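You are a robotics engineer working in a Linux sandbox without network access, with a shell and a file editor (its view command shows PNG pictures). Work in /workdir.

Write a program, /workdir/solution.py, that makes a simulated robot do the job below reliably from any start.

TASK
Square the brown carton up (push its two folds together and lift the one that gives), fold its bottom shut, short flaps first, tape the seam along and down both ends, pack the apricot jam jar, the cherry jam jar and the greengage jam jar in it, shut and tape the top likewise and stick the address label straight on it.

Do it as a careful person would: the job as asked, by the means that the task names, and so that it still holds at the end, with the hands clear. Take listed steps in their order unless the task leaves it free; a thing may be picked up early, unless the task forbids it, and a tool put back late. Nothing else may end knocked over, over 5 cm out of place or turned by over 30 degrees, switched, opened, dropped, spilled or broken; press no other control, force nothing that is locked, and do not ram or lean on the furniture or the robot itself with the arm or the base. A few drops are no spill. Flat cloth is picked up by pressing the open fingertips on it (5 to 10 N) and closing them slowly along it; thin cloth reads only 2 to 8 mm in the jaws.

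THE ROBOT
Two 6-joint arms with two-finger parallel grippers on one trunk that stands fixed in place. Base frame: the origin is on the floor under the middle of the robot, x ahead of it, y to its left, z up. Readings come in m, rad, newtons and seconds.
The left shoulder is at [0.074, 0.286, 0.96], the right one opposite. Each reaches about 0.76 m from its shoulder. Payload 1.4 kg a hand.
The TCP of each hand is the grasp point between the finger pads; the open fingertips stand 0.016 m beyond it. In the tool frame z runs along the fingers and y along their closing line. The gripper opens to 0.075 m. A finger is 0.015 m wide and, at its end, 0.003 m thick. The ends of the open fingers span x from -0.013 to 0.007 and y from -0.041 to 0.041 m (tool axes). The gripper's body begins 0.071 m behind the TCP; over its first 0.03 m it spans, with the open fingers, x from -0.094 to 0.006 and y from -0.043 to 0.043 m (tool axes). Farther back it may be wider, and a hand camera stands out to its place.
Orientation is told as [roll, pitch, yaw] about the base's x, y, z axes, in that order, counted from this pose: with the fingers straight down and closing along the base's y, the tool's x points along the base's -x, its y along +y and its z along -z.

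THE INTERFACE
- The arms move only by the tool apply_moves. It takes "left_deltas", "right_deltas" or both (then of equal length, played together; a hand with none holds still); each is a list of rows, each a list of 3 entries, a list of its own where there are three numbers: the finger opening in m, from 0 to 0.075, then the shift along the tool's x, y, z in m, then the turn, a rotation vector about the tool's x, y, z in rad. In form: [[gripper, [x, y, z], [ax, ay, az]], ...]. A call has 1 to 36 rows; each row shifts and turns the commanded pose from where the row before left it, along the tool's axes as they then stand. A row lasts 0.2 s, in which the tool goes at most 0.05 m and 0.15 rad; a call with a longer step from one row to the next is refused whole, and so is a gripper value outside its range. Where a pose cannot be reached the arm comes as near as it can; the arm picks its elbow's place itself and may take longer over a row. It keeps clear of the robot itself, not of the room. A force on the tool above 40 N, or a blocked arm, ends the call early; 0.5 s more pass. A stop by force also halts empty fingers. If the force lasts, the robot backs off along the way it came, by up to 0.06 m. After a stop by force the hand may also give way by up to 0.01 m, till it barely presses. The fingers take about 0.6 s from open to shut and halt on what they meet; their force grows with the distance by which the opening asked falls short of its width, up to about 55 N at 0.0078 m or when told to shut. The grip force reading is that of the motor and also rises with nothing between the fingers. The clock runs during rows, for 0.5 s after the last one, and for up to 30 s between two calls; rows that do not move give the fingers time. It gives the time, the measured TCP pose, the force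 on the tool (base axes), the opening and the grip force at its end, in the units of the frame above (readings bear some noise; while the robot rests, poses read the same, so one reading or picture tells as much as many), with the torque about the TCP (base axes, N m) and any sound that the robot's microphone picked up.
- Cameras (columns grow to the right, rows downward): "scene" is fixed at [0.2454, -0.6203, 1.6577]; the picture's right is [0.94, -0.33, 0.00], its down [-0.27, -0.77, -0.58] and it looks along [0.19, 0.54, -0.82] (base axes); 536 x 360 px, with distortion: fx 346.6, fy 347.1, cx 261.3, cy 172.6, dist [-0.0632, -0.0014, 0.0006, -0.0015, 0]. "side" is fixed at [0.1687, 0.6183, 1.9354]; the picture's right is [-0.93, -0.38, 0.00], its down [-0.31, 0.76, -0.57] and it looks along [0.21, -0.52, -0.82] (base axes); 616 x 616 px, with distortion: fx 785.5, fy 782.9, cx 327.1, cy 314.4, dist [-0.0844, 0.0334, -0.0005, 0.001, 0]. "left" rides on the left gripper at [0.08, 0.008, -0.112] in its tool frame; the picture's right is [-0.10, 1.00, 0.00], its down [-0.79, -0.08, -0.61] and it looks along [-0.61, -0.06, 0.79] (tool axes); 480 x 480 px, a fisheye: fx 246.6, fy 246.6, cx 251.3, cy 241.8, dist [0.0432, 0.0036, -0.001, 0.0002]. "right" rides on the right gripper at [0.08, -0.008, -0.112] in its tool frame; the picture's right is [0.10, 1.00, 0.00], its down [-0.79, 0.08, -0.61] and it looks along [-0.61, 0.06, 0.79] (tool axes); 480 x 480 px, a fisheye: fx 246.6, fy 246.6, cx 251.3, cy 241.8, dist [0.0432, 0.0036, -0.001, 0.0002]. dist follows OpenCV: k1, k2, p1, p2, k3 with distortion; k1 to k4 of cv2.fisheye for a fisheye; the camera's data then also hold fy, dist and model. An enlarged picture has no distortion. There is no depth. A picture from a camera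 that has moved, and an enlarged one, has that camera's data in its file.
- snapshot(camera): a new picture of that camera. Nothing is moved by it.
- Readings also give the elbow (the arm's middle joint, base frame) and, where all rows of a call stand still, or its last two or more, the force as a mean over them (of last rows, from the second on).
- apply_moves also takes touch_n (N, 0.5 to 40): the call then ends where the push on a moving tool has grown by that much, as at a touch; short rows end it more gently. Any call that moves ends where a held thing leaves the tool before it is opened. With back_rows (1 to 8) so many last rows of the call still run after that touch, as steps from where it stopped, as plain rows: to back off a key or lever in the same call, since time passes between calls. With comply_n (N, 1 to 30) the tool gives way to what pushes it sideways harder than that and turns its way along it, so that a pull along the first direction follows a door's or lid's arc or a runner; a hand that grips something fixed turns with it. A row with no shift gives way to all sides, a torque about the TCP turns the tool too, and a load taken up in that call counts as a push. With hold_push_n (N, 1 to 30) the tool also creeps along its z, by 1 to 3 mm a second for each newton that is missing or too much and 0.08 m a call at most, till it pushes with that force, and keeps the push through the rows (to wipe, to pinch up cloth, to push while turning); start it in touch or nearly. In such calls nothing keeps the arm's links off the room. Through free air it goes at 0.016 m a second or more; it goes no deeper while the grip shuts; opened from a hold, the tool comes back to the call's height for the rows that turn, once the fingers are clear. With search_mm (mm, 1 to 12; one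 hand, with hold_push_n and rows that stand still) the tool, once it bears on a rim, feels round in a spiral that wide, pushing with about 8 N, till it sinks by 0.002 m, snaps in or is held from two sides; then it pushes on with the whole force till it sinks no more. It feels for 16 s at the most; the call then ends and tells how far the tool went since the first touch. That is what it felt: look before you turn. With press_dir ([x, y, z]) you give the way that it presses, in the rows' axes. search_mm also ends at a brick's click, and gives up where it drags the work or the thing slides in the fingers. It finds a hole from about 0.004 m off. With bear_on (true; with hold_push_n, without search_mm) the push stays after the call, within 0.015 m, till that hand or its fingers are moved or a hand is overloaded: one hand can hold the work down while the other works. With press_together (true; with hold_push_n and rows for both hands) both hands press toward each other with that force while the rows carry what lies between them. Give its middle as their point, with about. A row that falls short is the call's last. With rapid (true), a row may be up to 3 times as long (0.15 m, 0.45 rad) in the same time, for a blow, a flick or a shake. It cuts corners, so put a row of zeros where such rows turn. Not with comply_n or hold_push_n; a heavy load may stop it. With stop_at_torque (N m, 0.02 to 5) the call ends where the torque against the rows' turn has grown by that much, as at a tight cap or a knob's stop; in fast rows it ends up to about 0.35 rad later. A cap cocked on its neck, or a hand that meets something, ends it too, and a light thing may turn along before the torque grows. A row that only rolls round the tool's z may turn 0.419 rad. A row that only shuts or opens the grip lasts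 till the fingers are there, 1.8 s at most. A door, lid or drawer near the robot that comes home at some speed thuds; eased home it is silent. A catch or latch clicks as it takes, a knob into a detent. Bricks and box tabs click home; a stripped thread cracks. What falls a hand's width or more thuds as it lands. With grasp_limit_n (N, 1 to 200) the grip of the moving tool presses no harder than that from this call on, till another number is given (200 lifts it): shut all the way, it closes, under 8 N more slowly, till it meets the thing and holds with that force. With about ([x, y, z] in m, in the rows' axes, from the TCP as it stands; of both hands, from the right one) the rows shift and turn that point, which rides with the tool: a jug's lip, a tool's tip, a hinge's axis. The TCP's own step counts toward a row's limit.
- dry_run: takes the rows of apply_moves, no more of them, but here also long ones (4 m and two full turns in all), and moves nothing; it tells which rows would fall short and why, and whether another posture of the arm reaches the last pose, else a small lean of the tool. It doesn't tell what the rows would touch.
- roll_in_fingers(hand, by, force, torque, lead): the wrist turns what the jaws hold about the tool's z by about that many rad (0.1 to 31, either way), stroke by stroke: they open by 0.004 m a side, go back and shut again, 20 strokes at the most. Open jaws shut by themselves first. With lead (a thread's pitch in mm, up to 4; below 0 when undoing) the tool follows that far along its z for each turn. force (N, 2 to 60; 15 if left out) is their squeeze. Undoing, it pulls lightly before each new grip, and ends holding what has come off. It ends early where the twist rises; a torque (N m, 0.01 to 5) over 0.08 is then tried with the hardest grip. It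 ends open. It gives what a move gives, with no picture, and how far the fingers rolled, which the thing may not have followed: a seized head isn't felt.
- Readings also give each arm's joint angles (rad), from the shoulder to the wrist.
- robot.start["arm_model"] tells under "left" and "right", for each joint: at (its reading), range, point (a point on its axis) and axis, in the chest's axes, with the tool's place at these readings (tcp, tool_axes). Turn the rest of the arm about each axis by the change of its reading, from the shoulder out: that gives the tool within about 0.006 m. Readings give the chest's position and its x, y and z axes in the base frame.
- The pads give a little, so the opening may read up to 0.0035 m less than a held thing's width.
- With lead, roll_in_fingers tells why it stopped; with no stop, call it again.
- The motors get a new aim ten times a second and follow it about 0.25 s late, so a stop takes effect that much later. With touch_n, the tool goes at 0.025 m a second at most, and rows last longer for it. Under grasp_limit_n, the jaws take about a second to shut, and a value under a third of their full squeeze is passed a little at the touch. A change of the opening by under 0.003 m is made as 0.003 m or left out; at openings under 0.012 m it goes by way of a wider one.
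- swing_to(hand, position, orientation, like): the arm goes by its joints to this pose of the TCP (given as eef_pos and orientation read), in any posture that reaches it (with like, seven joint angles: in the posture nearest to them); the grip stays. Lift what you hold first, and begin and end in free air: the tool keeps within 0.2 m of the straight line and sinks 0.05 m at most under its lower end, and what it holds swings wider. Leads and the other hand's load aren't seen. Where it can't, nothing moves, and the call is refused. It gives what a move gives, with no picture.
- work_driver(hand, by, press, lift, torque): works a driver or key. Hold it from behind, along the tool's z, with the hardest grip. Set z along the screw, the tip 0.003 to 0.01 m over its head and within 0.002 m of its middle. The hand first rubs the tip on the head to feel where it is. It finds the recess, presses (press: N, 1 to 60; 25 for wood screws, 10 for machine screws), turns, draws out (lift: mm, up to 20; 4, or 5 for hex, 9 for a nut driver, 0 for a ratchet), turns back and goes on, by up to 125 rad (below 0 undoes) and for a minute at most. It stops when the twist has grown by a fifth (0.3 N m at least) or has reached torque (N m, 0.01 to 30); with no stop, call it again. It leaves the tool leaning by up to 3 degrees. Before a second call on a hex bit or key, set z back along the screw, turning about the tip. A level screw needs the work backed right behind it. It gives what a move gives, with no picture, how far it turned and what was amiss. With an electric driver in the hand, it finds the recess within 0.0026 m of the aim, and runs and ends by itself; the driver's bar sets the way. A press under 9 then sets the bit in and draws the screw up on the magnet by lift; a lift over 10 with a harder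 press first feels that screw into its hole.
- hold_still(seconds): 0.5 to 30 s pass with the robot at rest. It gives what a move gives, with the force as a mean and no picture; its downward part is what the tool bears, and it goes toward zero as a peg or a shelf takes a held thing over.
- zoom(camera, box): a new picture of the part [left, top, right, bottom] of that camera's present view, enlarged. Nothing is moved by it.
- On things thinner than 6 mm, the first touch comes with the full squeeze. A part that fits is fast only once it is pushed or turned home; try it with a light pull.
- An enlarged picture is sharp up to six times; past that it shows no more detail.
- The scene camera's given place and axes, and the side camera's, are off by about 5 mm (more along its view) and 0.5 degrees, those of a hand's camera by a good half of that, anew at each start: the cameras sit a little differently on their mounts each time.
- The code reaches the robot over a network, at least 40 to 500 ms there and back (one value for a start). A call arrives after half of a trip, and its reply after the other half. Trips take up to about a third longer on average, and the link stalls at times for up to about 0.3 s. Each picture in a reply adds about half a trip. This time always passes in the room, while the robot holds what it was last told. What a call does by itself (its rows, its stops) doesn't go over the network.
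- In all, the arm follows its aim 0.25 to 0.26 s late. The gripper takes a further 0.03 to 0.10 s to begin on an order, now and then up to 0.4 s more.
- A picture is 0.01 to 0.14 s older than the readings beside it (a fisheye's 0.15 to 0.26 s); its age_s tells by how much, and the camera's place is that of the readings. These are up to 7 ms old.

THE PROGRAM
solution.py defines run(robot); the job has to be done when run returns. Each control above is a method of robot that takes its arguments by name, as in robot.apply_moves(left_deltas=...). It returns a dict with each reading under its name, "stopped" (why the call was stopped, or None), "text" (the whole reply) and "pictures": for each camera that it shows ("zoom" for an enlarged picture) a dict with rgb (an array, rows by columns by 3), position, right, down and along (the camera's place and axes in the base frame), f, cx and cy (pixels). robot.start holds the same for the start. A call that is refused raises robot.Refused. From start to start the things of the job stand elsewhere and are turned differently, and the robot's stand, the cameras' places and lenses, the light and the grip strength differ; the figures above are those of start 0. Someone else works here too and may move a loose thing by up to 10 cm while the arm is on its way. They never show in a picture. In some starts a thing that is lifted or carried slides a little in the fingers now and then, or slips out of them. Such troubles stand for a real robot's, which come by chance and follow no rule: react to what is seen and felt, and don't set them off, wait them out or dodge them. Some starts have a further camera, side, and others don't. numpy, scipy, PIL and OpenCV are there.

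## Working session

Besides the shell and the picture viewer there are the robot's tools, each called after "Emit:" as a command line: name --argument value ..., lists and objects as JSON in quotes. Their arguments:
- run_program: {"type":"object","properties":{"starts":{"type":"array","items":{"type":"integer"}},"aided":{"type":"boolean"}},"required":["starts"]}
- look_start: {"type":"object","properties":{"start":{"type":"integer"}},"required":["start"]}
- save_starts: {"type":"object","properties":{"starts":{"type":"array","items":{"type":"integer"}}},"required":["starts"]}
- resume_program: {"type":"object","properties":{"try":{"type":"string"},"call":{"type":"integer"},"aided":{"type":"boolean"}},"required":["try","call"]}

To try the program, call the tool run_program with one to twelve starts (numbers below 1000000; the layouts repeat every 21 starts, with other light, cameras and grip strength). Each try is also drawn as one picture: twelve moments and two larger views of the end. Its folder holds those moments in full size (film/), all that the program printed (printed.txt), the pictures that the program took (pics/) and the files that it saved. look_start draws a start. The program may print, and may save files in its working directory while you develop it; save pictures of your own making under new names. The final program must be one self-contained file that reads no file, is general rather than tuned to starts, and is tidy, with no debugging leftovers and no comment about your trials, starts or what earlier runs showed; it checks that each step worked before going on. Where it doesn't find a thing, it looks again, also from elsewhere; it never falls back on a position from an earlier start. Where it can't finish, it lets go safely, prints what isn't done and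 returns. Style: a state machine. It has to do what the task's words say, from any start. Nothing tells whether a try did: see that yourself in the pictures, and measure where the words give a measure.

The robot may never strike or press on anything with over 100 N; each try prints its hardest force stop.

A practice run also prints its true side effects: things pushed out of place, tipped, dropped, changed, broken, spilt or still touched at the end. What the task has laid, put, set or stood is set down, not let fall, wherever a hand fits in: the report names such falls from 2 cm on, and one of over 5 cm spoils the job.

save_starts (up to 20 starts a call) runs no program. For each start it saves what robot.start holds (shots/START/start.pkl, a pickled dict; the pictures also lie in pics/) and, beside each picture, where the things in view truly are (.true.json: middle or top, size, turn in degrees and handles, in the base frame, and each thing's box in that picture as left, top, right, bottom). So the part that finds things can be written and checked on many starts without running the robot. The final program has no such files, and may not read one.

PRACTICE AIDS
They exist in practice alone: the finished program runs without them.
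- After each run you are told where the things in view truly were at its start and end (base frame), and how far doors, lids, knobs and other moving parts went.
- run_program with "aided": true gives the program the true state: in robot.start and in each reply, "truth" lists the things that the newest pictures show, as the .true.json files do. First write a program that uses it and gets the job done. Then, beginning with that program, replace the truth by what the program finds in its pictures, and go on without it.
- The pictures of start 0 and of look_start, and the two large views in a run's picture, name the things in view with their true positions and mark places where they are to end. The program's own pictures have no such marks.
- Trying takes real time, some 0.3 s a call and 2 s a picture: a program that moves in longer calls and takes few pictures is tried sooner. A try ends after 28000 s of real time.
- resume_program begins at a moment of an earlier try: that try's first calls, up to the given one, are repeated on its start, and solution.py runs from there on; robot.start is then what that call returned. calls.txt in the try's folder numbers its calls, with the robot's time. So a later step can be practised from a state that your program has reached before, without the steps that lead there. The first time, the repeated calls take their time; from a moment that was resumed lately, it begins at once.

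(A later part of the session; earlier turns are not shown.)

Emit:
run_program --starts '[0,1,3,5,8,10,12,15,17,19]' --aided true

```text
start 0: the program ran to its end; ended at 166 s after 91 calls; force stops 0; side effects: parcel front bottom is still touched; parcel back bottom is still touched; picture: runs/091_start0/film.png
truly, at the start (base frame, m): brown carton middle [0.526, 0.044, 0.742], turned -85.0 degrees; apricot jam jar middle [0.411, -0.336, 0.782], turned -78.0 degrees; brown carton inside top [0.484, 0.04, 0.819], turned -85.0 degrees; cherry jam jar middle [0.433, -0.443, 0.782], turned -78.0 degrees; greengage jam jar middle [0.505, -0.372, 0.782], turned -78.0 degrees; address label middle [0.41, 0.26, 0.815], turned -100.0 degrees; brown carton left bottom flap middle [0.441, 0.066, 0.749], turned to 0.0 degrees (shut 90.0, open 0.0); brown carton front bottom flap middle [0.44, 0.036, 0.742], turned to 0.0 degrees (shut 90.0, open 0.0); label feeder middle [0.436, 0.255, 0.777], turned -100.0 degrees; jam board middle [0.461, -0.381, 0.746], turned -78.0 degrees; brown carton back bottom flap middle [0.454, -0.113, 0.751], turned to 0.0 degrees (shut 90.0, open 0.0); brown carton left wall middle [0.523, 0.074, 0.749], turned to 2.0 degrees (shut 90.0, open 0.0); brown carton right bottom flap middle [0.46, -0.143, 0.744], turned to -0.0 degrees (shut 90.0, open 0.0); brown carton back wall middle [0.54, -0.106, 0.751], turned to 178.0 degrees (shut 90.0, open 0.0); brown carton left top flap middle [0.605, 0.081, 0.749], turned to 0.0 degrees (shut 90.0, open 0.0); brown carton front top flap middle [0.612, 0.052, 0.742], turned to 0.0 degrees (shut 90.0, open 0.0)
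truly, at the end (base frame, m): brown carton middle [0.461, -0.068, 0.881], turned -24.0 degrees; apricot jam jar middle [0.411, -0.336, 0.782], turned -78.0 degrees; brown carton inside top [0.488, 0.008, 0.916], turned -24.0 degrees; cherry jam jar middle [0.433, -0.443, 0.782], turned -78.0 degrees; greengage jam jar middle [0.505, -0.372, 0.782], turned -78.0 degrees; address label middle [0.41, 0.26, 0.815], turned -100.0 degrees; brown carton left bottom flap middle [0.391, 0.06, 0.92], turned to -51.2 degrees (shut 90.0, open 0.0); brown carton back wall middle [0.571, 0.039, 0.881], turned to 111.9 degrees (shut 90.0, open 0.0); brown carton back bottom flap middle [0.56, 0.054, 0.965], turned to -4.3 degrees (shut 90.0, open 0.0); brown carton left wall middle [0.421, 0.029, 0.86], turned to 68.1 degrees (shut 90.0, open 0.0); brown carton front bottom flap middle [0.449, -0.054, 0.965], turned to 2.2 degrees (shut 90.0, open 0.0); brown carton right bottom flap middle [0.592, -0.038, 0.979], turned to 17.0 degrees (shut 90.0, open 0.0); brown carton right wall middle [0.612, -0.058, 0.902], turned to 68.1 degrees (shut 90.0, open 0.0); brown carton back top flap middle [0.583, 0.024, 0.797], turned to 2.5 degrees (shut 90.0, open 0.0); brown carton left top flap middle [0.433, 0.016, 0.779], turned to -0.6 degrees (shut 90.0, open 0.0); brown carton front top flap middle [0.474, -0.082, 0.797], turned to -1.0 degrees (shut 90.0, open 0.0)
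truly, parts that move: brown carton left bottom flap turns from 90 (shut) to 0 (open) degrees: 0 at the start, -100 to 12.8 on the way, -51.2 at the end; brown carton front bottom flap turns from 90 (shut) to 0 (open) degrees: 0 at the start, -1.6 to 2.2 on the way, 2.2 at the end; brown carton back bottom flap turns from 90 (shut) to 0 (open) degrees: 0 at the start, -10.7 to 4.3 on the way, -4.3 at the end; brown carton left wall turns from 90 (shut) to 0 (open) degrees: 2 at the start, 2 to 130.7 on the way, 68.1 at the end; brown carton right bottom flap turns from 90 (shut) to 0 (open) degrees: -0 at the start, -1.1 to 43.5 on the way, 17 at the end; brown carton back wall turns from 90 (shut) to 0 (open) degrees: 178 at the start, 49.3 to 178 on the way, 111.9 at the end; brown carton left top flap turns from 90 (shut) to 0 (open) degrees: 0 at the start, -2.2 to 1 on the way, -0.6 at the end; brown carton front top flap turns from 90 (shut) to 0 (open) degrees: 0 at the start, -1 to 9.4 on the way, -1 at the end
TROUBLE fold_long 90 missed the long flap
wall 385 s

start 1: the program ran to its end; ended at 148 s after 72 calls; force stops 0; side effects: parcel back bottom is still touched; parcel front bottom is still touched; picture: runs/091_start1/film.png
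truly, at the start (base frame, m): brown carton middle [0.502, 0.131, 0.742], turned -94.0 degrees; apricot jam jar middle [0.5, -0.219, 0.782], turned 177.0 degrees; brown carton inside top [0.46, 0.134, 0.818], turned -94.0 degrees; cherry jam jar middle [0.39, -0.214, 0.782], turned 177.0 degrees; greengage jam jar middle [0.441, -0.302, 0.782], turned 177.0 degrees; address label middle [0.413, 0.355, 0.815], turned -121.0 degrees; brown carton back bottom flap middle [0.405, -0.012, 0.751], turned to 0.0 degrees (shut 90.0, open 0.0); brown carton back wall middle [0.491, -0.019, 0.751], turned to 178.0 degrees (shut 90.0, open 0.0); jam board middle [0.443, -0.257, 0.746], turned 177.0 degrees; label feeder middle [0.435, 0.342, 0.777], turned -121.0 degrees; brown carton front bottom flap middle [0.416, 0.137, 0.742], turned to 0.0 degrees (shut 90.0, open 0.0); brown carton back top flap middle [0.577, -0.025, 0.751], turned to 0.0 degrees (shut 90.0, open 0.0); brown carton left bottom flap middle [0.422, 0.167, 0.748], turned to 0.0 degrees (shut 90.0, open 0.0); brown carton left wall middle [0.505, 0.161, 0.748], turned to 2.0 degrees (shut 90.0, open 0.0); brown carton front top flap middle [0.588, 0.124, 0.742], turned to 0.0 degrees (shut 90.0, open 0.0); brown carton left top flap middle [0.587, 0.155, 0.748], turned to 0.0 degrees (shut 90.0, open 0.0)
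truly, at the end (base frame, m): brown carton middle [0.382, -0.009, 0.864], turned -21.0 degrees; apricot jam jar middle [0.5, -0.219, 0.782], turned 177.0 degrees; brown carton inside top [0.409, 0.063, 0.906], turned -21.0 degrees; cherry jam jar middle [0.39, -0.214, 0.782], turned 177.0 degrees; greengage jam jar middle [0.441, -0.302, 0.782], turned 177.0 degrees; address label middle [0.413, 0.355, 0.815], turned -121.0 degrees; brown carton back bottom flap middle [0.426, 0.111, 0.94], turned to 43.1 degrees (shut 90.0, open 0.0); brown carton left bottom flap middle [0.344, 0.088, 0.91], turned to 86.6 degrees (shut 90.0, open 0.0); brown carton front bottom flap middle [0.386, 0.002, 0.948], turned to 18.0 degrees (shut 90.0, open 0.0); brown carton back wall middle [0.435, 0.136, 0.864], turned to 89.7 degrees (shut 90.0, open 0.0); brown carton right bottom flap middle [0.473, 0.039, 0.911], turned to 85.9 degrees (shut 90.0, open 0.0); brown carton left wall middle [0.309, 0.101, 0.864], turned to 90.3 degrees (shut 90.0, open 0.0); brown carton right wall middle [0.509, 0.026, 0.864], turned to 90.3 degrees (shut 90.0, open 0.0); brown carton back top flap middle [0.436, 0.138, 0.778], turned to -3.3 degrees (shut 90.0, open 0.0); brown carton left top flap middle [0.305, 0.103, 0.782], turned to -5.4 degrees (shut 90.0, open 0.0); brown carton right top flap middle [0.509, 0.026, 0.781], turned to -0.7 degrees (shut 90.0, open 0.0)
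truly, parts that move: brown carton back bottom flap turns from 90 (shut) to 0 (open) degrees: 0 at the start, -11.3 to 71 on the way, 43.1 at the end; brown carton back wall turns from 90 (shut) to 0 (open) degrees: 178 at the start, 45 to 178 on the way, 89.7 at the end; brown carton front bottom flap turns from 90 (shut) to 0 (open) degrees: 0 at the start, -2.2 to 18 on the way, 18 at the end; brown carton back top flap turns from 90 (shut) to 0 (open) degrees: 0 at the start, -3.6 to 1.9 on the way, -3.3 at the end; brown carton left bottom flap turns from 90 (shut) to 0 (open) degrees: 0 at the start, 0 to 102.3 on the way, 86.6 at the end; brown carton left wall turns from 90 (shut) to 0 (open) degrees: 2 at the start, 2 to 135 on the way, 90.3 at the end; brown carton front top flap turns from 90 (shut) to 0 (open) degrees: 0 at the start, 0 to 9 on the way, 6.1 at the end; brown carton left top flap turns from 90 (shut) to 0 (open) degrees: 0 at the start, -5.4 to 0.4 on the way, -5.4 at the end
TROUBLE fold_long 71 missed the long flap
wall 328 s

start 3: the program ran to its end; ended at 302 s after 146 calls; force stops 0; side effects: parcel front bottom is still touched; parcel gun is still touched; parcel back bottom is still touched; picture: runs/091_start3/film.png
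truly, at the start (base frame, m): brown carton middle [0.45, 0.075, 0.742], turned -90.0 degrees; apricot jam jar middle [0.346, -0.297, 0.782], turned -89.0 degrees; brown carton inside top [0.408, 0.075, 0.818], turned -90.0 degrees; cherry jam jar middle [0.348, -0.407, 0.782], turned -89.0 degrees; greengage jam jar middle [0.432, -0.351, 0.782], turned -89.0 degrees; address label middle [0.348, 0.296, 0.815], turned -113.0 degrees; jam board middle [0.387, -0.351, 0.746], turned -89.0 degrees; brown carton front bottom flap middle [0.364, 0.075, 0.742], turned to 0.0 degrees (shut 90.0, open 0.0); brown carton left bottom flap middle [0.368, 0.105, 0.748], turned to 0.0 degrees (shut 90.0, open 0.0); brown carton back bottom flap middle [0.364, -0.075, 0.751], turned to 0.0 degrees (shut 90.0, open 0.0); brown carton right bottom flap middle [0.368, -0.105, 0.744], turned to -0.0 degrees (shut 90.0, open 0.0); brown carton left wall middle [0.45, 0.105, 0.748], turned to 2.0 degrees (shut 90.0, open 0.0); brown carton back wall middle [0.45, -0.075, 0.751], turned to 178.0 degrees (shut 90.0, open 0.0); label feeder middle [0.372, 0.285, 0.777], turned -113.0 degrees; brown carton left top flap middle [0.533, 0.105, 0.748], turned to 0.0 degrees (shut 90.0, open 0.0); brown carton back top flap middle [0.537, -0.075, 0.751], turned to 0.0 degrees (shut 90.0, open 0.0)
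truly, at the end (base frame, m): brown carton middle [0.359, 0.096, 0.93], turned -32.0 degrees; apricot jam jar middle [0.346, -0.297, 0.782], turned -89.0 degrees; brown carton inside top [0.406, 0.17, 0.932], turned -32.0 degrees; cherry jam jar middle [0.348, -0.407, 0.782], turned -89.0 degrees; greengage jam jar middle [0.432, -0.351, 0.782], turned -89.0 degrees; address label middle [0.348, 0.296, 0.815], turned -113.0 degrees; brown carton right bottom flap middle [0.465, 0.136, 0.924], turned to 88.0 degrees (shut 90.0, open 0.0); brown carton front bottom flap middle [0.397, 0.143, 0.971], turned to 64.9 degrees (shut 90.0, open 0.0); red tape gun middle [0.476, 0.053, 1.039], turned -55.0 degrees; brown carton back bottom flap middle [0.434, 0.214, 0.935], turned to 57.4 degrees (shut 90.0, open 0.0); brown carton right wall middle [0.48, 0.102, 0.877], turned to 89.8 degrees (shut 90.0, open 0.0); brown carton left bottom flap middle [0.35, 0.207, 0.947], turned to 88.1 degrees (shut 90.0, open 0.0); brown carton back wall middle [0.422, 0.219, 0.861], turned to 90.2 degrees (shut 90.0, open 0.0); brown carton right top flap middle [0.448, 0.077, 0.805], turned to 2.4 degrees (shut 90.0, open 0.0); brown carton front top flap middle [0.329, 0.073, 0.852], turned to 5.6 degrees (shut 90.0, open 0.0); brown carton left wall middle [0.301, 0.213, 0.913], turned to 89.8 degrees (shut 90.0, open 0.0)
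truly, parts that move: brown carton front bottom flap turns from 90 (shut) to 0 (open) degrees: 0 at the start, -0.8 to 90.3 on the way, 64.9 at the end; brown carton left bottom flap turns from 90 (shut) to 0 (open) degrees: 0 at the start, 0 to 93.8 on the way, 88.1 at the end; brown carton back bottom flap turns from 90 (shut) to 0 (open) degrees: 0 at the start, -17.5 to 90 on the way, 57.4 at the end; brown carton right bottom flap turns from 90 (shut) to 0 (open) degrees: -0 at the start, -0.1 to 99.2 on the way, 88 at the end; brown carton left wall turns from 90 (shut) to 0 (open) degrees: 2 at the start, 2 to 135 on the way, 89.8 at the end; brown carton back wall turns from 90 (shut) to 0 (open) degrees: 178 at the start, 45 to 178 on the way, 90.2 at the end; brown carton left top flap turns from 90 (shut) to 0 (open) degrees: 0 at the start, -40.8 to 0.5 on the way, -16.1 at the end; brown carton back top flap turns from 90 (shut) to 0 (open) degrees: 0 at the start, -1.9 to 4.1 on the way, 3.1 at the end
TROUBLE tape 145 the gun lays no tape
wall 684 s

start 5: the program ran to its end; ended at 135 s after 73 calls; force stops 0; side effects: parcel back bottom is still touched; picture: runs/091_start5/film.png
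truly, at the start (base frame, m): apricot jam jar middle [0.476, -0.195, 0.782], turned -136.0 degrees; brown carton inside top [0.467, 0.19, 0.818], turned -82.0 degrees; cherry jam jar middle [0.397, -0.271, 0.782], turned -136.0 degrees; greengage jam jar middle [0.495, -0.295, 0.782], turned -136.0 degrees; address label middle [0.376, 0.398, 0.815], turned -95.0 degrees; label feeder middle [0.402, 0.396, 0.777], turned -95.0 degrees; brown carton right bottom flap middle [0.452, 0.006, 0.744], turned to -0.0 degrees (shut 90.0, open 0.0); brown carton back bottom flap middle [0.444, 0.036, 0.751], turned to 0.0 degrees (shut 90.0, open 0.0); jam board middle [0.464, -0.262, 0.746], turned -136.0 degrees; brown carton right wall middle [0.534, 0.018, 0.744], turned to 2.0 degrees (shut 90.0, open 0.0); brown carton back wall middle [0.53, 0.048, 0.751], turned to 178.0 degrees (shut 90.0, open 0.0); brown carton left bottom flap middle [0.423, 0.214, 0.748], turned to 0.0 degrees (shut 90.0, open 0.0); brown carton front bottom flap middle [0.423, 0.184, 0.742], turned to 0.0 degrees (shut 90.0, open 0.0); brown carton right top flap middle [0.616, 0.03, 0.744], turned to -0.0 degrees (shut 90.0, open 0.0); brown carton back top flap middle [0.615, 0.06, 0.751], turned to 0.0 degrees (shut 90.0, open 0.0); brown carton left wall middle [0.504, 0.226, 0.748], turned to 2.0 degrees (shut 90.0, open 0.0)
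truly, at the end (base frame, m): brown carton middle [0.396, -0.065, 0.864], turned -28.0 degrees; apricot jam jar middle [0.476, -0.195, 0.782], turned -136.0 degrees; brown carton inside top [0.432, 0.003, 0.906], turned -28.0 degrees; cherry jam jar middle [0.397, -0.271, 0.782], turned -136.0 degrees; greengage jam jar middle [0.495, -0.295, 0.782], turned -136.0 degrees; address label middle [0.376, 0.398, 0.815], turned -95.0 degrees; brown carton back bottom flap middle [0.444, 0.04, 0.912], turned to 90.3 degrees (shut 90.0, open 0.0); brown carton left bottom flap middle [0.369, 0.038, 0.908], turned to 90.0 degrees (shut 90.0, open 0.0); brown carton right bottom flap middle [0.489, -0.029, 0.908], turned to 90.0 degrees (shut 90.0, open 0.0); brown carton back wall middle [0.462, 0.074, 0.864], turned to 87.6 degrees (shut 90.0, open 0.0); brown carton left wall middle [0.334, 0.055, 0.864], turned to 92.4 degrees (shut 90.0, open 0.0); brown carton front bottom flap middle [0.396, -0.065, 0.95], turned to -0.0 degrees (shut 90.0, open 0.0); brown carton right wall middle [0.523, -0.045, 0.864], turned to 92.4 degrees (shut 90.0, open 0.0); brown carton back top flap middle [0.461, 0.072, 0.778], turned to 2.5 degrees (shut 90.0, open 0.0); brown carton left top flap middle [0.334, 0.055, 0.781], turned to -1.2 degrees (shut 90.0, open 0.0); brown carton front top flap middle [0.396, -0.065, 0.778], turned to -0.1 degrees (shut 90.0, open 0.0)
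truly, parts that move: brown carton right bottom flap turns from 90 (shut) to 0 (open) degrees: -0 at the start, -0.1 to 99.6 on the way, 90 at the end; brown carton back bottom flap turns from 90 (shut) to 0 (open) degrees: 0 at the start, -10 to 90.3 on the way, 90.3 at the end; brown carton right wall turns from 90 (shut) to 0 (open) degrees: 2 at the start, 2 to 135 on the way, 92.4 at the end; brown carton back wall turns from 90 (shut) to 0 (open) degrees: 178 at the start, 45 to 178 on the way, 87.6 at the end; brown carton left bottom flap turns from 90 (shut) to 0 (open) degrees: 0 at the start, 0 to 101.3 on the way, 90 at the end; brown carton front bottom flap turns from 90 (shut) to 0 (open) degrees: 0 at the start, 0 to 0 on the way, -0 at the end; brown carton right top flap turns from 90 (shut) to 0 (open) degrees: -0 at the start, -0 to 2.4 on the way, 1 at the end; brown carton back top flap turns from 90 (shut) to 0 (open) degrees: 0 at the start, -2.1 to 2.5 on the way, 2.5 at the end
TROUBLE fold_long 72 missed the long flap
wall 295 s

start 8: the program ran to its end; ended at 140 s after 71 calls; force stops 0; side effects: parcel back bottom is still touched; picture: runs/091_start8/film.png
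truly, at the start (base frame, m): brown carton middle [0.455, 0.186, 0.742], turned -99.0 degrees; apricot jam jar middle [0.41, -0.33, 0.782], turned 95.0 degrees; brown carton inside top [0.414, 0.193, 0.818], turned -99.0 degrees; cherry jam jar middle [0.4, -0.221, 0.782], turned 95.0 degrees; greengage jam jar middle [0.32, -0.283, 0.782], turned 95.0 degrees; address label middle [0.402, 0.434, 0.815], turned -117.0 degrees; brown carton right bottom flap middle [0.347, 0.021, 0.744], turned to -0.0 degrees (shut 90.0, open 0.0); jam board middle [0.365, -0.279, 0.746], turned 95.0 degrees; brown carton back bottom flap middle [0.348, 0.051, 0.751], turned to 0.0 degrees (shut 90.0, open 0.0); brown carton back wall middle [0.433, 0.038, 0.751], turned to 178.0 degrees (shut 90.0, open 0.0); brown carton front bottom flap middle [0.37, 0.199, 0.742], turned to 0.0 degrees (shut 90.0, open 0.0); brown carton left bottom flap middle [0.378, 0.228, 0.748], turned to 0.0 degrees (shut 90.0, open 0.0); brown carton left wall middle [0.46, 0.216, 0.748], turned to 2.0 degrees (shut 90.0, open 0.0); brown carton back top flap middle [0.518, 0.025, 0.751], turned to 0.0 degrees (shut 90.0, open 0.0); brown carton left top flap middle [0.541, 0.204, 0.748], turned to 0.0 degrees (shut 90.0, open 0.0); brown carton front top flap middle [0.541, 0.173, 0.742], turned to 0.0 degrees (shut 90.0, open 0.0)
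truly, at the end (base frame, m): brown carton middle [0.466, 0.165, 0.744], turned -32.0 degrees; apricot jam jar middle [0.41, -0.33, 0.782], turned 95.0 degrees; brown carton inside top [0.442, 0.126, 0.819], turned -32.0 degrees; cherry jam jar middle [0.4, -0.221, 0.782], turned 95.0 degrees; greengage jam jar middle [0.32, -0.283, 0.782], turned 95.0 degrees; address label middle [0.402, 0.434, 0.815], turned -117.0 degrees; brown carton back bottom flap middle [0.419, 0.084, 0.891], turned to 3.6 degrees (shut 90.0, open 0.0); brown carton right bottom flap middle [0.495, 0.069, 0.818], turned to 61.5 degrees (shut 90.0, open 0.0); brown carton back wall middle [0.464, 0.157, 0.898], turned to 91.1 degrees (shut 90.0, open 0.0); brown carton right wall middle [0.556, 0.105, 0.821], turned to 88.9 degrees (shut 90.0, open 0.0); brown carton left bottom flap middle [0.363, 0.143, 0.817], turned to 50.7 degrees (shut 90.0, open 0.0); brown carton front bottom flap middle [0.421, 0.091, 0.742], turned to 2.8 degrees (shut 90.0, open 0.0); brown carton back top flap middle [0.509, 0.231, 0.902], turned to -0.8 degrees (shut 90.0, open 0.0); brown carton right top flap middle [0.599, 0.175, 0.825], turned to 0.0 degrees (shut 90.0, open 0.0); brown carton left wall middle [0.374, 0.217, 0.821], turned to 88.9 degrees (shut 90.0, open 0.0); brown carton front top flap middle [0.511, 0.238, 0.749], turned to 0.9 degrees (shut 90.0, open 0.0)
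truly, parts that move: brown carton right bottom flap turns from 90 (shut) to 0 (open) degrees: -0 at the start, -0.1 to 105.2 on the way, 61.5 at the end; brown carton back bottom flap turns from 90 (shut) to 0 (open) degrees: 0 at the start, -13.3 to 9.4 on the way, 3.6 at the end; brown carton back wall turns from 90 (shut) to 0 (open) degrees: 178 at the start, 45 to 178 on the way, 91.1 at the end; brown carton front bottom flap turns from 90 (shut) to 0 (open) degrees: 0 at the start, -0.6 to 2.8 on the way, 2.8 at the end; brown carton left bottom flap turns from 90 (shut) to 0 (open) degrees: 0 at the start, 0 to 101.1 on the way, 50.7 at the end; brown carton left wall turns from 90 (shut) to 0 (open) degrees: 2 at the start, 2 to 135 on the way, 88.9 at the end; brown carton back top flap turns from 90 (shut) to 0 (open) degrees: 0 at the start, -4.9 to 0 on the way, -0.8 at the end; brown carton left top flap turns from 90 (shut) to 0 (open) degrees: 0 at the start, -1.6 to 1.3 on the way, 1.3 at the end
TROUBLE fold_long 70 missed the long flap
wall 311 s

start 10: the program ran to its end; ended at 141 s after 73 calls; force stops 1, the hardest at 40 N; side effects: parcel on the floor; picture: runs/091_start10/film.png
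truly, at the start (base frame, m): apricot jam jar middle [0.452, -0.256, 0.782], turned -80.0 degrees; brown carton inside top [0.492, 0.153, 0.818], turned -97.0 degrees; cherry jam jar middle [0.471, -0.364, 0.782], turned -80.0 degrees; greengage jam jar middle [0.545, -0.295, 0.782], turned -80.0 degrees; address label middle [0.469, 0.368, 0.815], turned -121.0 degrees; label feeder middle [0.492, 0.355, 0.777], turned -121.0 degrees; jam board middle [0.501, -0.303, 0.746], turned -80.0 degrees; brown carton left bottom flap middle [0.455, 0.188, 0.748], turned to 0.0 degrees (shut 90.0, open 0.0); brown carton front bottom flap middle [0.448, 0.158, 0.742], turned to 0.0 degrees (shut 90.0, open 0.0)
truly, at the end (base frame, m): apricot jam jar middle [0.452, -0.256, 0.782], turned -80.0 degrees; brown carton inside top [0.356, 0.166, 0.104], turned -143.0 degrees; cherry jam jar middle [0.471, -0.364, 0.782], turned -80.0 degrees; greengage jam jar middle [0.545, -0.295, 0.782], turned -80.0 degrees; address label middle [0.469, 0.368, 0.815], turned -121.0 degrees; jam board middle [0.501, -0.303, 0.746], turned -80.0 degrees; red tape gun middle [0.72, -0.245, 0.769], turned -90.0 degrees; label feeder middle [0.492, 0.355, 0.777], turned -121.0 degrees; carton leaflet middle [0.89, 0.079, 0.873], turned -90.0 degrees
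truly, parts that move: brown carton left bottom flap turns from 90 (shut) to 0 (open) degrees: 0 at the start, 0 to 100.7 on the way, 48.2 at the end; brown carton front bottom flap turns from 90 (shut) to 0 (open) degrees: 0 at the start, -1.3 to 0 on the way, -1.3 at the end; brown carton left top flap turns from 90 (shut) to 0 (open) degrees: 0 at the start, -25.3 to 0.5 on the way, -9.9 at the end; brown carton front top flap turns from 90 (shut) to 0 (open) degrees: 0 at the start, -0.1 to 21.6 on the way, 6.8 at the end; brown carton left wall turns from 90 (shut) to 0 (open) degrees: 2 at the start, 2 to 133.6 on the way, 86.1 at the end; brown carton back bottom flap turns from 90 (shut) to 0 (open) degrees: 0 at the start, -12.6 to 9.9 on the way, -2.9 at the end; brown carton right bottom flap turns from 90 (shut) to 0 (open) degrees: -0 at the start, -0.9 to 111.7 on the way, 65.3 at the end; brown carton back top flap turns from 90 (shut) to 0 (open) degrees: 0 at the start, -1.1 to 1.1 on the way, -0.1 at the end
TROUBLE fold_long 72 missed the long flap
wall 340 s

start 12: the program ran to its end; ended at 251 s after 144 calls; force stops 0; side effects: parcel right bottom is still touched; parcel front bottom is still touched; parcel gun is still touched; parcel back bottom is still touched; picture: runs/091_start12/film.png
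truly, at the start (base frame, m): apricot jam jar middle [0.46, -0.424, 0.782], turned 51.0 degrees; brown carton inside top [0.419, 0.096, 0.818], turned -92.0 degrees; cherry jam jar middle [0.53, -0.339, 0.782], turned 51.0 degrees; greengage jam jar middle [0.429, -0.328, 0.782], turned 51.0 degrees; address label middle [0.385, 0.296, 0.815], turned -104.0 degrees; brown carton back bottom flap middle [0.368, -0.051, 0.751], turned to 0.0 degrees (shut 90.0, open 0.0); brown carton right wall middle [0.453, -0.085, 0.744], turned to 2.0 degrees (shut 90.0, open 0.0); label feeder middle [0.411, 0.29, 0.777], turned -104.0 degrees; brown carton back wall middle [0.455, -0.055, 0.751], turned to 178.0 degrees (shut 90.0, open 0.0); brown carton right top flap middle [0.536, -0.088, 0.744], turned to -0.0 degrees (shut 90.0, open 0.0); jam board middle [0.464, -0.356, 0.746], turned 51.0 degrees; brown carton back top flap middle [0.541, -0.058, 0.751], turned to 0.0 degrees (shut 90.0, open 0.0); brown carton front bottom flap middle [0.374, 0.098, 0.742], turned to 0.0 degrees (shut 90.0, open 0.0); brown carton left bottom flap middle [0.379, 0.128, 0.748], turned to 0.0 degrees (shut 90.0, open 0.0); brown carton left wall middle [0.462, 0.125, 0.748], turned to 2.0 degrees (shut 90.0, open 0.0); brown carton front top flap middle [0.547, 0.091, 0.742], turned to 0.0 degrees (shut 90.0, open 0.0)
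truly, at the end (base frame, m): brown carton middle [0.355, 0.069, 0.864], turned -25.0 degrees; apricot jam jar middle [0.46, -0.424, 0.782], turned 51.0 degrees; brown carton inside top [0.388, 0.139, 0.904], turned -25.0 degrees; cherry jam jar middle [0.53, -0.339, 0.782], turned 51.0 degrees; greengage jam jar middle [0.429, -0.328, 0.782], turned 51.0 degrees; address label middle [0.385, 0.296, 0.815], turned -104.0 degrees; brown carton front bottom flap middle [0.369, 0.098, 0.934], turned to 52.8 degrees (shut 90.0, open 0.0); brown carton right bottom flap middle [0.457, 0.108, 0.889], turned to 116.3 degrees (shut 90.0, open 0.0); red tape gun middle [0.469, -0.004, 1.048], turned -51.0 degrees; brown carton right wall middle [0.487, 0.091, 0.862], turned to 87.5 degrees (shut 90.0, open 0.0); brown carton back bottom flap middle [0.411, 0.171, 0.909], turned to 90.4 degrees (shut 90.0, open 0.0); brown carton left bottom flap middle [0.328, 0.166, 0.906], turned to 90.1 degrees (shut 90.0, open 0.0); brown carton back wall middle [0.426, 0.205, 0.86], turned to 92.5 degrees (shut 90.0, open 0.0); brown carton front top flap middle [0.353, 0.066, 0.778], turned to -1.0 degrees (shut 90.0, open 0.0); brown carton right top flap middle [0.485, 0.089, 0.779], turned to 1.0 degrees (shut 90.0, open 0.0); brown carton left wall middle [0.294, 0.183, 0.862], turned to 87.5 degrees (shut 90.0, open 0.0)
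truly, parts that move: brown carton back bottom flap turns from 90 (shut) to 0 (open) degrees: 0 at the start, -12.8 to 90.4 on the way, 90.4 at the end; brown carton right wall turns from 90 (shut) to 0 (open) degrees: 2 at the start, 2 to 135 on the way, 87.5 at the end; brown carton back wall turns from 90 (shut) to 0 (open) degrees: 178 at the start, 45 to 178 on the way, 92.5 at the end; brown carton right top flap turns from 90 (shut) to 0 (open) degrees: -0 at the start, -0 to 1.9 on the way, 1 at the end; brown carton back top flap turns from 90 (shut) to 0 (open) degrees: 0 at the start, -1.6 to 9.4 on the way, 9.4 at the end; brown carton front bottom flap turns from 90 (shut) to 0 (open) degrees: 0 at the start, -1 to 90.3 on the way, 52.8 at the end; brown carton left bottom flap turns from 90 (shut) to 0 (open) degrees: 0 at the start, 0 to 96.5 on the way, 90.1 at the end; brown carton left wall turns from 90 (shut) to 0 (open) degrees: 2 at the start, 2 to 135 on the way, 87.5 at the end
TROUBLE tape 143 the gun lays no tape
wall 572 s

start 15: the program ran to its end; ended at 248 s after 125 calls; force stops 0; side effects: parcel left bottom is still touched; parcel gun is still touched; picture: runs/091_start15/film.png
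truly, at the start (base frame, m): brown carton middle [0.494, 0.157, 0.742], turned -94.0 degrees; apricot jam jar middle [0.346, -0.248, 0.782], turned -87.0 degrees; brown carton inside top [0.452, 0.159, 0.819], turned -94.0 degrees; cherry jam jar middle [0.351, -0.358, 0.782], turned -87.0 degrees; greengage jam jar middle [0.433, -0.299, 0.782], turned -87.0 degrees; address label middle [0.325, 0.376, 0.815], turned -91.0 degrees; label feeder middle [0.351, 0.375, 0.777], turned -91.0 degrees; brown carton back bottom flap middle [0.398, 0.013, 0.751], turned to 0.0 degrees (shut 90.0, open 0.0); jam board middle [0.388, -0.301, 0.746], turned -87.0 degrees; brown carton back wall middle [0.484, 0.007, 0.751], turned to 178.0 degrees (shut 90.0, open 0.0); brown carton left bottom flap middle [0.414, 0.193, 0.748], turned to 0.0 degrees (shut 90.0, open 0.0); brown carton back top flap middle [0.57, 0.001, 0.751], turned to 0.4 degrees (shut 90.0, open 0.0); brown carton front bottom flap middle [0.408, 0.163, 0.742], turned to 0.0 degrees (shut 90.0, open 0.0); red tape gun middle [0.62, -0.244, 0.769], turned -90.0 degrees; brown carton left wall middle [0.497, 0.187, 0.748], turned to 2.0 degrees (shut 90.0, open 0.0)
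truly, at the end (base frame, m): brown carton middle [0.253, -0.138, 0.863], turned -49.0 degrees; apricot jam jar middle [0.35, -0.271, 0.782], turned -83.0 degrees; brown carton inside top [0.307, -0.086, 0.909], turned -49.0 degrees; cherry jam jar middle [0.363, -0.38, 0.782], turned -83.0 degrees; greengage jam jar middle [0.441, -0.315, 0.782], turned -83.0 degrees; address label middle [0.325, 0.376, 0.815], turned -91.0 degrees; brown carton left bottom flap middle [0.263, -0.038, 0.896], turned to 104.6 degrees (shut 90.0, open 0.0); brown carton left wall middle [0.243, -0.01, 0.858], turned to 87.3 degrees (shut 90.0, open 0.0); red tape gun middle [0.44, -0.235, 1.027], turned 147.0 degrees; brown carton front bottom flap middle [0.244, -0.136, 0.949], turned to -1.4 degrees (shut 90.0, open 0.0); brown carton back wall middle [0.373, -0.042, 0.871], turned to 92.7 degrees (shut 90.0, open 0.0); brown carton back bottom flap middle [0.383, -0.024, 0.95], turned to -39.2 degrees (shut 90.0, open 0.0); brown carton left top flap middle [0.251, -0.012, 0.776], turned to -0.2 degrees (shut 90.0, open 0.0); brown carton right bottom flap middle [0.356, -0.143, 0.936], turned to 59.8 degrees (shut 90.0, open 0.0); brown carton back top flap middle [0.383, -0.043, 0.786], turned to -3.2 degrees (shut 90.0, open 0.0); brown carton front top flap middle [0.261, -0.141, 0.777], turned to -0.3 degrees (shut 90.0, open 0.0)
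truly, parts that move: brown carton back bottom flap turns from 90 (shut) to 0 (open) degrees: 0 at the start, -74.2 to 76.5 on the way, -39.2 at the end; brown carton back wall turns from 90 (shut) to 0 (open) degrees: 178 at the start, 45 to 178 on the way, 92.7 at the end; brown carton left bottom flap turns from 90 (shut) to 0 (open) degrees: 0 at the start, 0 to 106.9 on the way, 104.6 at the end; brown carton back top flap turns from 90 (shut) to 0 (open) degrees: 0.4 at the start, -15.8 to 6.1 on the way, -3.2 at the end; brown carton front bottom flap turns from 90 (shut) to 0 (open) degrees: 0 at the start, -3.5 to 0 on the way, -1.4 at the end; brown carton left wall turns from 90 (shut) to 0 (open) degrees: 2 at the start, 2 to 135 on the way, 87.3 at the end; brown carton front top flap turns from 90 (shut) to 0 (open) degrees: 0 at the start, -1.6 to 7.3 on the way, -0.3 at the end; brown carton left top flap turns from 90 (shut) to 0 (open) degrees: 0 at the start, -2.4 to 0.5 on the way, -0.2 at the end
TROUBLE tape 124 the gun lays no tape
wall 537 s

start 17: the program ran to its end; ended at 115 s after 61 calls; force stops 0; side effects: parcel left bottom is still touched; picture: runs/091_start17/film.png
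truly, at the start (base frame, m): brown carton middle [0.485, 0.154, 0.742], turned -79.0 degrees; apricot jam jar middle [0.386, -0.253, 0.782], turned -92.0 degrees; brown carton inside top [0.443, 0.146, 0.818], turned -79.0 degrees; cherry jam jar middle [0.382, -0.362, 0.782], turned -92.0 degrees; greengage jam jar middle [0.469, -0.311, 0.782], turned -92.0 degrees; address label middle [0.383, 0.398, 0.815], turned -88.0 degrees; brown carton left bottom flap middle [0.398, 0.168, 0.748], turned to 0.0 degrees (shut 90.0, open 0.0); brown carton front bottom flap middle [0.4, 0.138, 0.742], turned to 0.0 degrees (shut 90.0, open 0.0); brown carton back bottom flap middle [0.428, -0.01, 0.751], turned to 0.0 degrees (shut 90.0, open 0.0); brown carton left wall middle [0.479, 0.183, 0.748], turned to 2.0 degrees (shut 90.0, open 0.0); jam board middle [0.424, -0.309, 0.746], turned -92.0 degrees; brown carton back wall middle [0.513, 0.007, 0.751], turned to 178.0 degrees (shut 90.0, open 0.0); label feeder middle [0.409, 0.399, 0.777], turned -88.0 degrees; brown carton left top flap middle [0.56, 0.199, 0.748], turned to 0.0 degrees (shut 90.0, open 0.0); brown carton front top flap middle [0.57, 0.17, 0.742], turned to 0.0 degrees (shut 90.0, open 0.0); brown carton back top flap middle [0.598, 0.023, 0.751], turned to 0.0 degrees (shut 90.0, open 0.0)
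truly, at the end (base frame, m): brown carton middle [0.453, -0.141, 0.894], turned -23.0 degrees; apricot jam jar middle [0.386, -0.253, 0.782], turned -92.0 degrees; brown carton inside top [0.471, -0.063, 0.929], turned -23.0 degrees; cherry jam jar middle [0.382, -0.362, 0.782], turned -92.0 degrees; greengage jam jar middle [0.469, -0.311, 0.782], turned -92.0 degrees; address label middle [0.383, 0.398, 0.815], turned -88.0 degrees; brown carton left bottom flap middle [0.366, -0.014, 0.921], turned to -19.8 degrees (shut 90.0, open 0.0); brown carton left wall middle [0.403, -0.036, 0.852], turned to 82.3 degrees (shut 90.0, open 0.0); brown carton front bottom flap middle [0.424, -0.124, 0.973], turned to -0.0 degrees (shut 90.0, open 0.0); brown carton back bottom flap middle [0.505, 0.008, 0.973], turned to -0.9 degrees (shut 90.0, open 0.0); brown carton back wall middle [0.533, -0.01, 0.894], turned to 97.7 degrees (shut 90.0, open 0.0); brown carton left top flap middle [0.431, -0.054, 0.777], turned to 1.0 degrees (shut 90.0, open 0.0); brown carton right bottom flap middle [0.547, -0.092, 1.004], turned to 20.1 degrees (shut 90.0, open 0.0); brown carton front top flap middle [0.482, -0.158, 0.814], turned to 1.3 degrees (shut 90.0, open 0.0); brown carton back top flap middle [0.562, -0.027, 0.814], turned to -0.7 degrees (shut 90.0, open 0.0); brown carton right wall middle [0.584, -0.115, 0.935], turned to 82.3 degrees (shut 90.0, open 0.0)
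truly, parts that move: brown carton left bottom flap turns from 90 (shut) to 0 (open) degrees: 0 at the start, -19.8 to 23.2 on the way, -19.8 at the end; brown carton front bottom flap turns from 90 (shut) to 0 (open) degrees: 0 at the start, 0 to 0 on the way, -0 at the end; brown carton back bottom flap turns from 90 (shut) to 0 (open) degrees: 0 at the start, -9.3 to 1.7 on the way, -0.9 at the end; brown carton left wall turns from 90 (shut) to 0 (open) degrees: 2 at the start, 2 to 133.9 on the way, 82.3 at the end; brown carton back wall turns from 90 (shut) to 0 (open) degrees: 178 at the start, 46.1 to 178 on the way, 97.7 at the end; brown carton left top flap turns from 90 (shut) to 0 (open) degrees: 0 at the start, -2.2 to 1 on the way, 1 at the end; brown carton front top flap turns from 90 (shut) to 0 (open) degrees: 0 at the start, 0 to 3.2 on the way, 1.3 at the end; brown carton back top flap turns from 90 (shut) to 0 (open) degrees: 0 at the start, -1.4 to 0.2 on the way, -0.7 at the end
TROUBLE fold_long 60 missed the long flap
wall 266 s

start 19: the program ran to its end; ended at 125 s after 59 calls; force stops 0; side effects: parcel left bottom is still touched; parcel front bottom is still touched; picture: runs/091_start19/film.png
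truly, at the start (base frame, m): brown carton middle [0.491, 0.055, 0.742], turned -90.0 degrees; apricot jam jar middle [0.346, -0.369, 0.782], turned -94.0 degrees; brown carton inside top [0.449, 0.055, 0.819], turned -90.0 degrees; cherry jam jar middle [0.338, -0.479, 0.782], turned -94.0 degrees; greengage jam jar middle [0.427, -0.43, 0.782], turned -94.0 degrees; address label middle [0.337, 0.248, 0.815], turned -97.0 degrees; brown carton left bottom flap middle [0.409, 0.085, 0.749], turned to 0.0 degrees (shut 90.0, open 0.0); brown carton front bottom flap middle [0.405, 0.055, 0.742], turned to 0.0 degrees (shut 90.0, open 0.0); label feeder middle [0.363, 0.245, 0.777], turned -97.0 degrees; brown carton back bottom flap middle [0.404, -0.095, 0.751], turned to 0.0 degrees (shut 90.0, open 0.0); brown carton left wall middle [0.491, 0.085, 0.749], turned to 2.0 degrees (shut 90.0, open 0.0); brown carton right bottom flap middle [0.408, -0.125, 0.744], turned to -0.0 degrees (shut 90.0, open 0.0); jam board middle [0.382, -0.427, 0.746], turned -94.0 degrees; brown carton back wall middle [0.49, -0.095, 0.751], turned to 178.0 degrees (shut 90.0, open 0.0); brown carton left top flap middle [0.573, 0.085, 0.749], turned to 0.0 degrees (shut 90.0, open 0.0); brown carton front top flap middle [0.577, 0.055, 0.742], turned to 0.0 degrees (shut 90.0, open 0.0)
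truly, at the end (base frame, m): brown carton middle [0.351, 0.037, 0.881], turned -51.0 degrees; apricot jam jar middle [0.346, -0.369, 0.782], turned -94.0 degrees; brown carton inside top [0.411, 0.093, 0.912], turned -51.0 degrees; cherry jam jar middle [0.338, -0.479, 0.782], turned -94.0 degrees; greengage jam jar middle [0.427, -0.43, 0.782], turned -94.0 degrees; address label middle [0.337, 0.248, 0.815], turned -97.0 degrees; brown carton left bottom flap middle [0.359, 0.167, 0.926], turned to -36.7 degrees (shut 90.0, open 0.0); brown carton front bottom flap middle [0.349, 0.059, 0.965], turned to 0.7 degrees (shut 90.0, open 0.0); brown carton back wall middle [0.503, 0.051, 0.881], turned to 123.4 degrees (shut 90.0, open 0.0); brown carton left wall middle [0.363, 0.127, 0.859], turned to 56.6 degrees (shut 90.0, open 0.0); brown carton back bottom flap middle [0.508, 0.077, 0.963], turned to -13.5 degrees (shut 90.0, open 0.0); brown carton right bottom flap middle [0.488, -0.003, 0.976], turned to 25.9 degrees (shut 90.0, open 0.0); brown carton right wall middle [0.491, -0.038, 0.903], turned to 56.6 degrees (shut 90.0, open 0.0); brown carton front top flap middle [0.353, 0.016, 0.798], turned to 0.2 degrees (shut 90.0, open 0.0); brown carton left top flap middle [0.364, 0.107, 0.779], turned to -0.5 degrees (shut 90.0, open 0.0); brown carton back top flap middle [0.505, 0.03, 0.798], turned to 0.4 degrees (shut 90.0, open 0.0)
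truly, parts that move: brown carton left bottom flap turns from 90 (shut) to 0 (open) degrees: 0 at the start, -47.1 to 14.5 on the way, -36.7 at the end; brown carton front bottom flap turns from 90 (shut) to 0 (open) degrees: 0 at the start, -0.8 to 0.7 on the way, 0.7 at the end; brown carton back bottom flap turns from 90 (shut) to 0 (open) degrees: 0 at the start, -17.9 to 0.5 on the way, -13.5 at the end; brown carton left wall turns from 90 (shut) to 0 (open) degrees: 2 at the start, 2 to 135 on the way, 56.6 at the end; brown carton right bottom flap turns from 90 (shut) to 0 (open) degrees: -0 at the start, -0.1 to 57.9 on the way, 25.9 at the end; brown carton back wall turns from 90 (shut) to 0 (open) degrees: 178 at the start, 45 to 178 on the way, 123.4 at the end; brown carton left top flap turns from 90 (shut) to 0 (open) degrees: 0 at the start, -2.4 to 1.3 on the way, -0.5 at the end; brown carton front top flap turns from 90 (shut) to 0 (open) degrees: 0 at the start, 0 to 6.5 on the way, 0.2 at the end
TROUBLE fold_long 58 missed the long flap
wall 315 s
```

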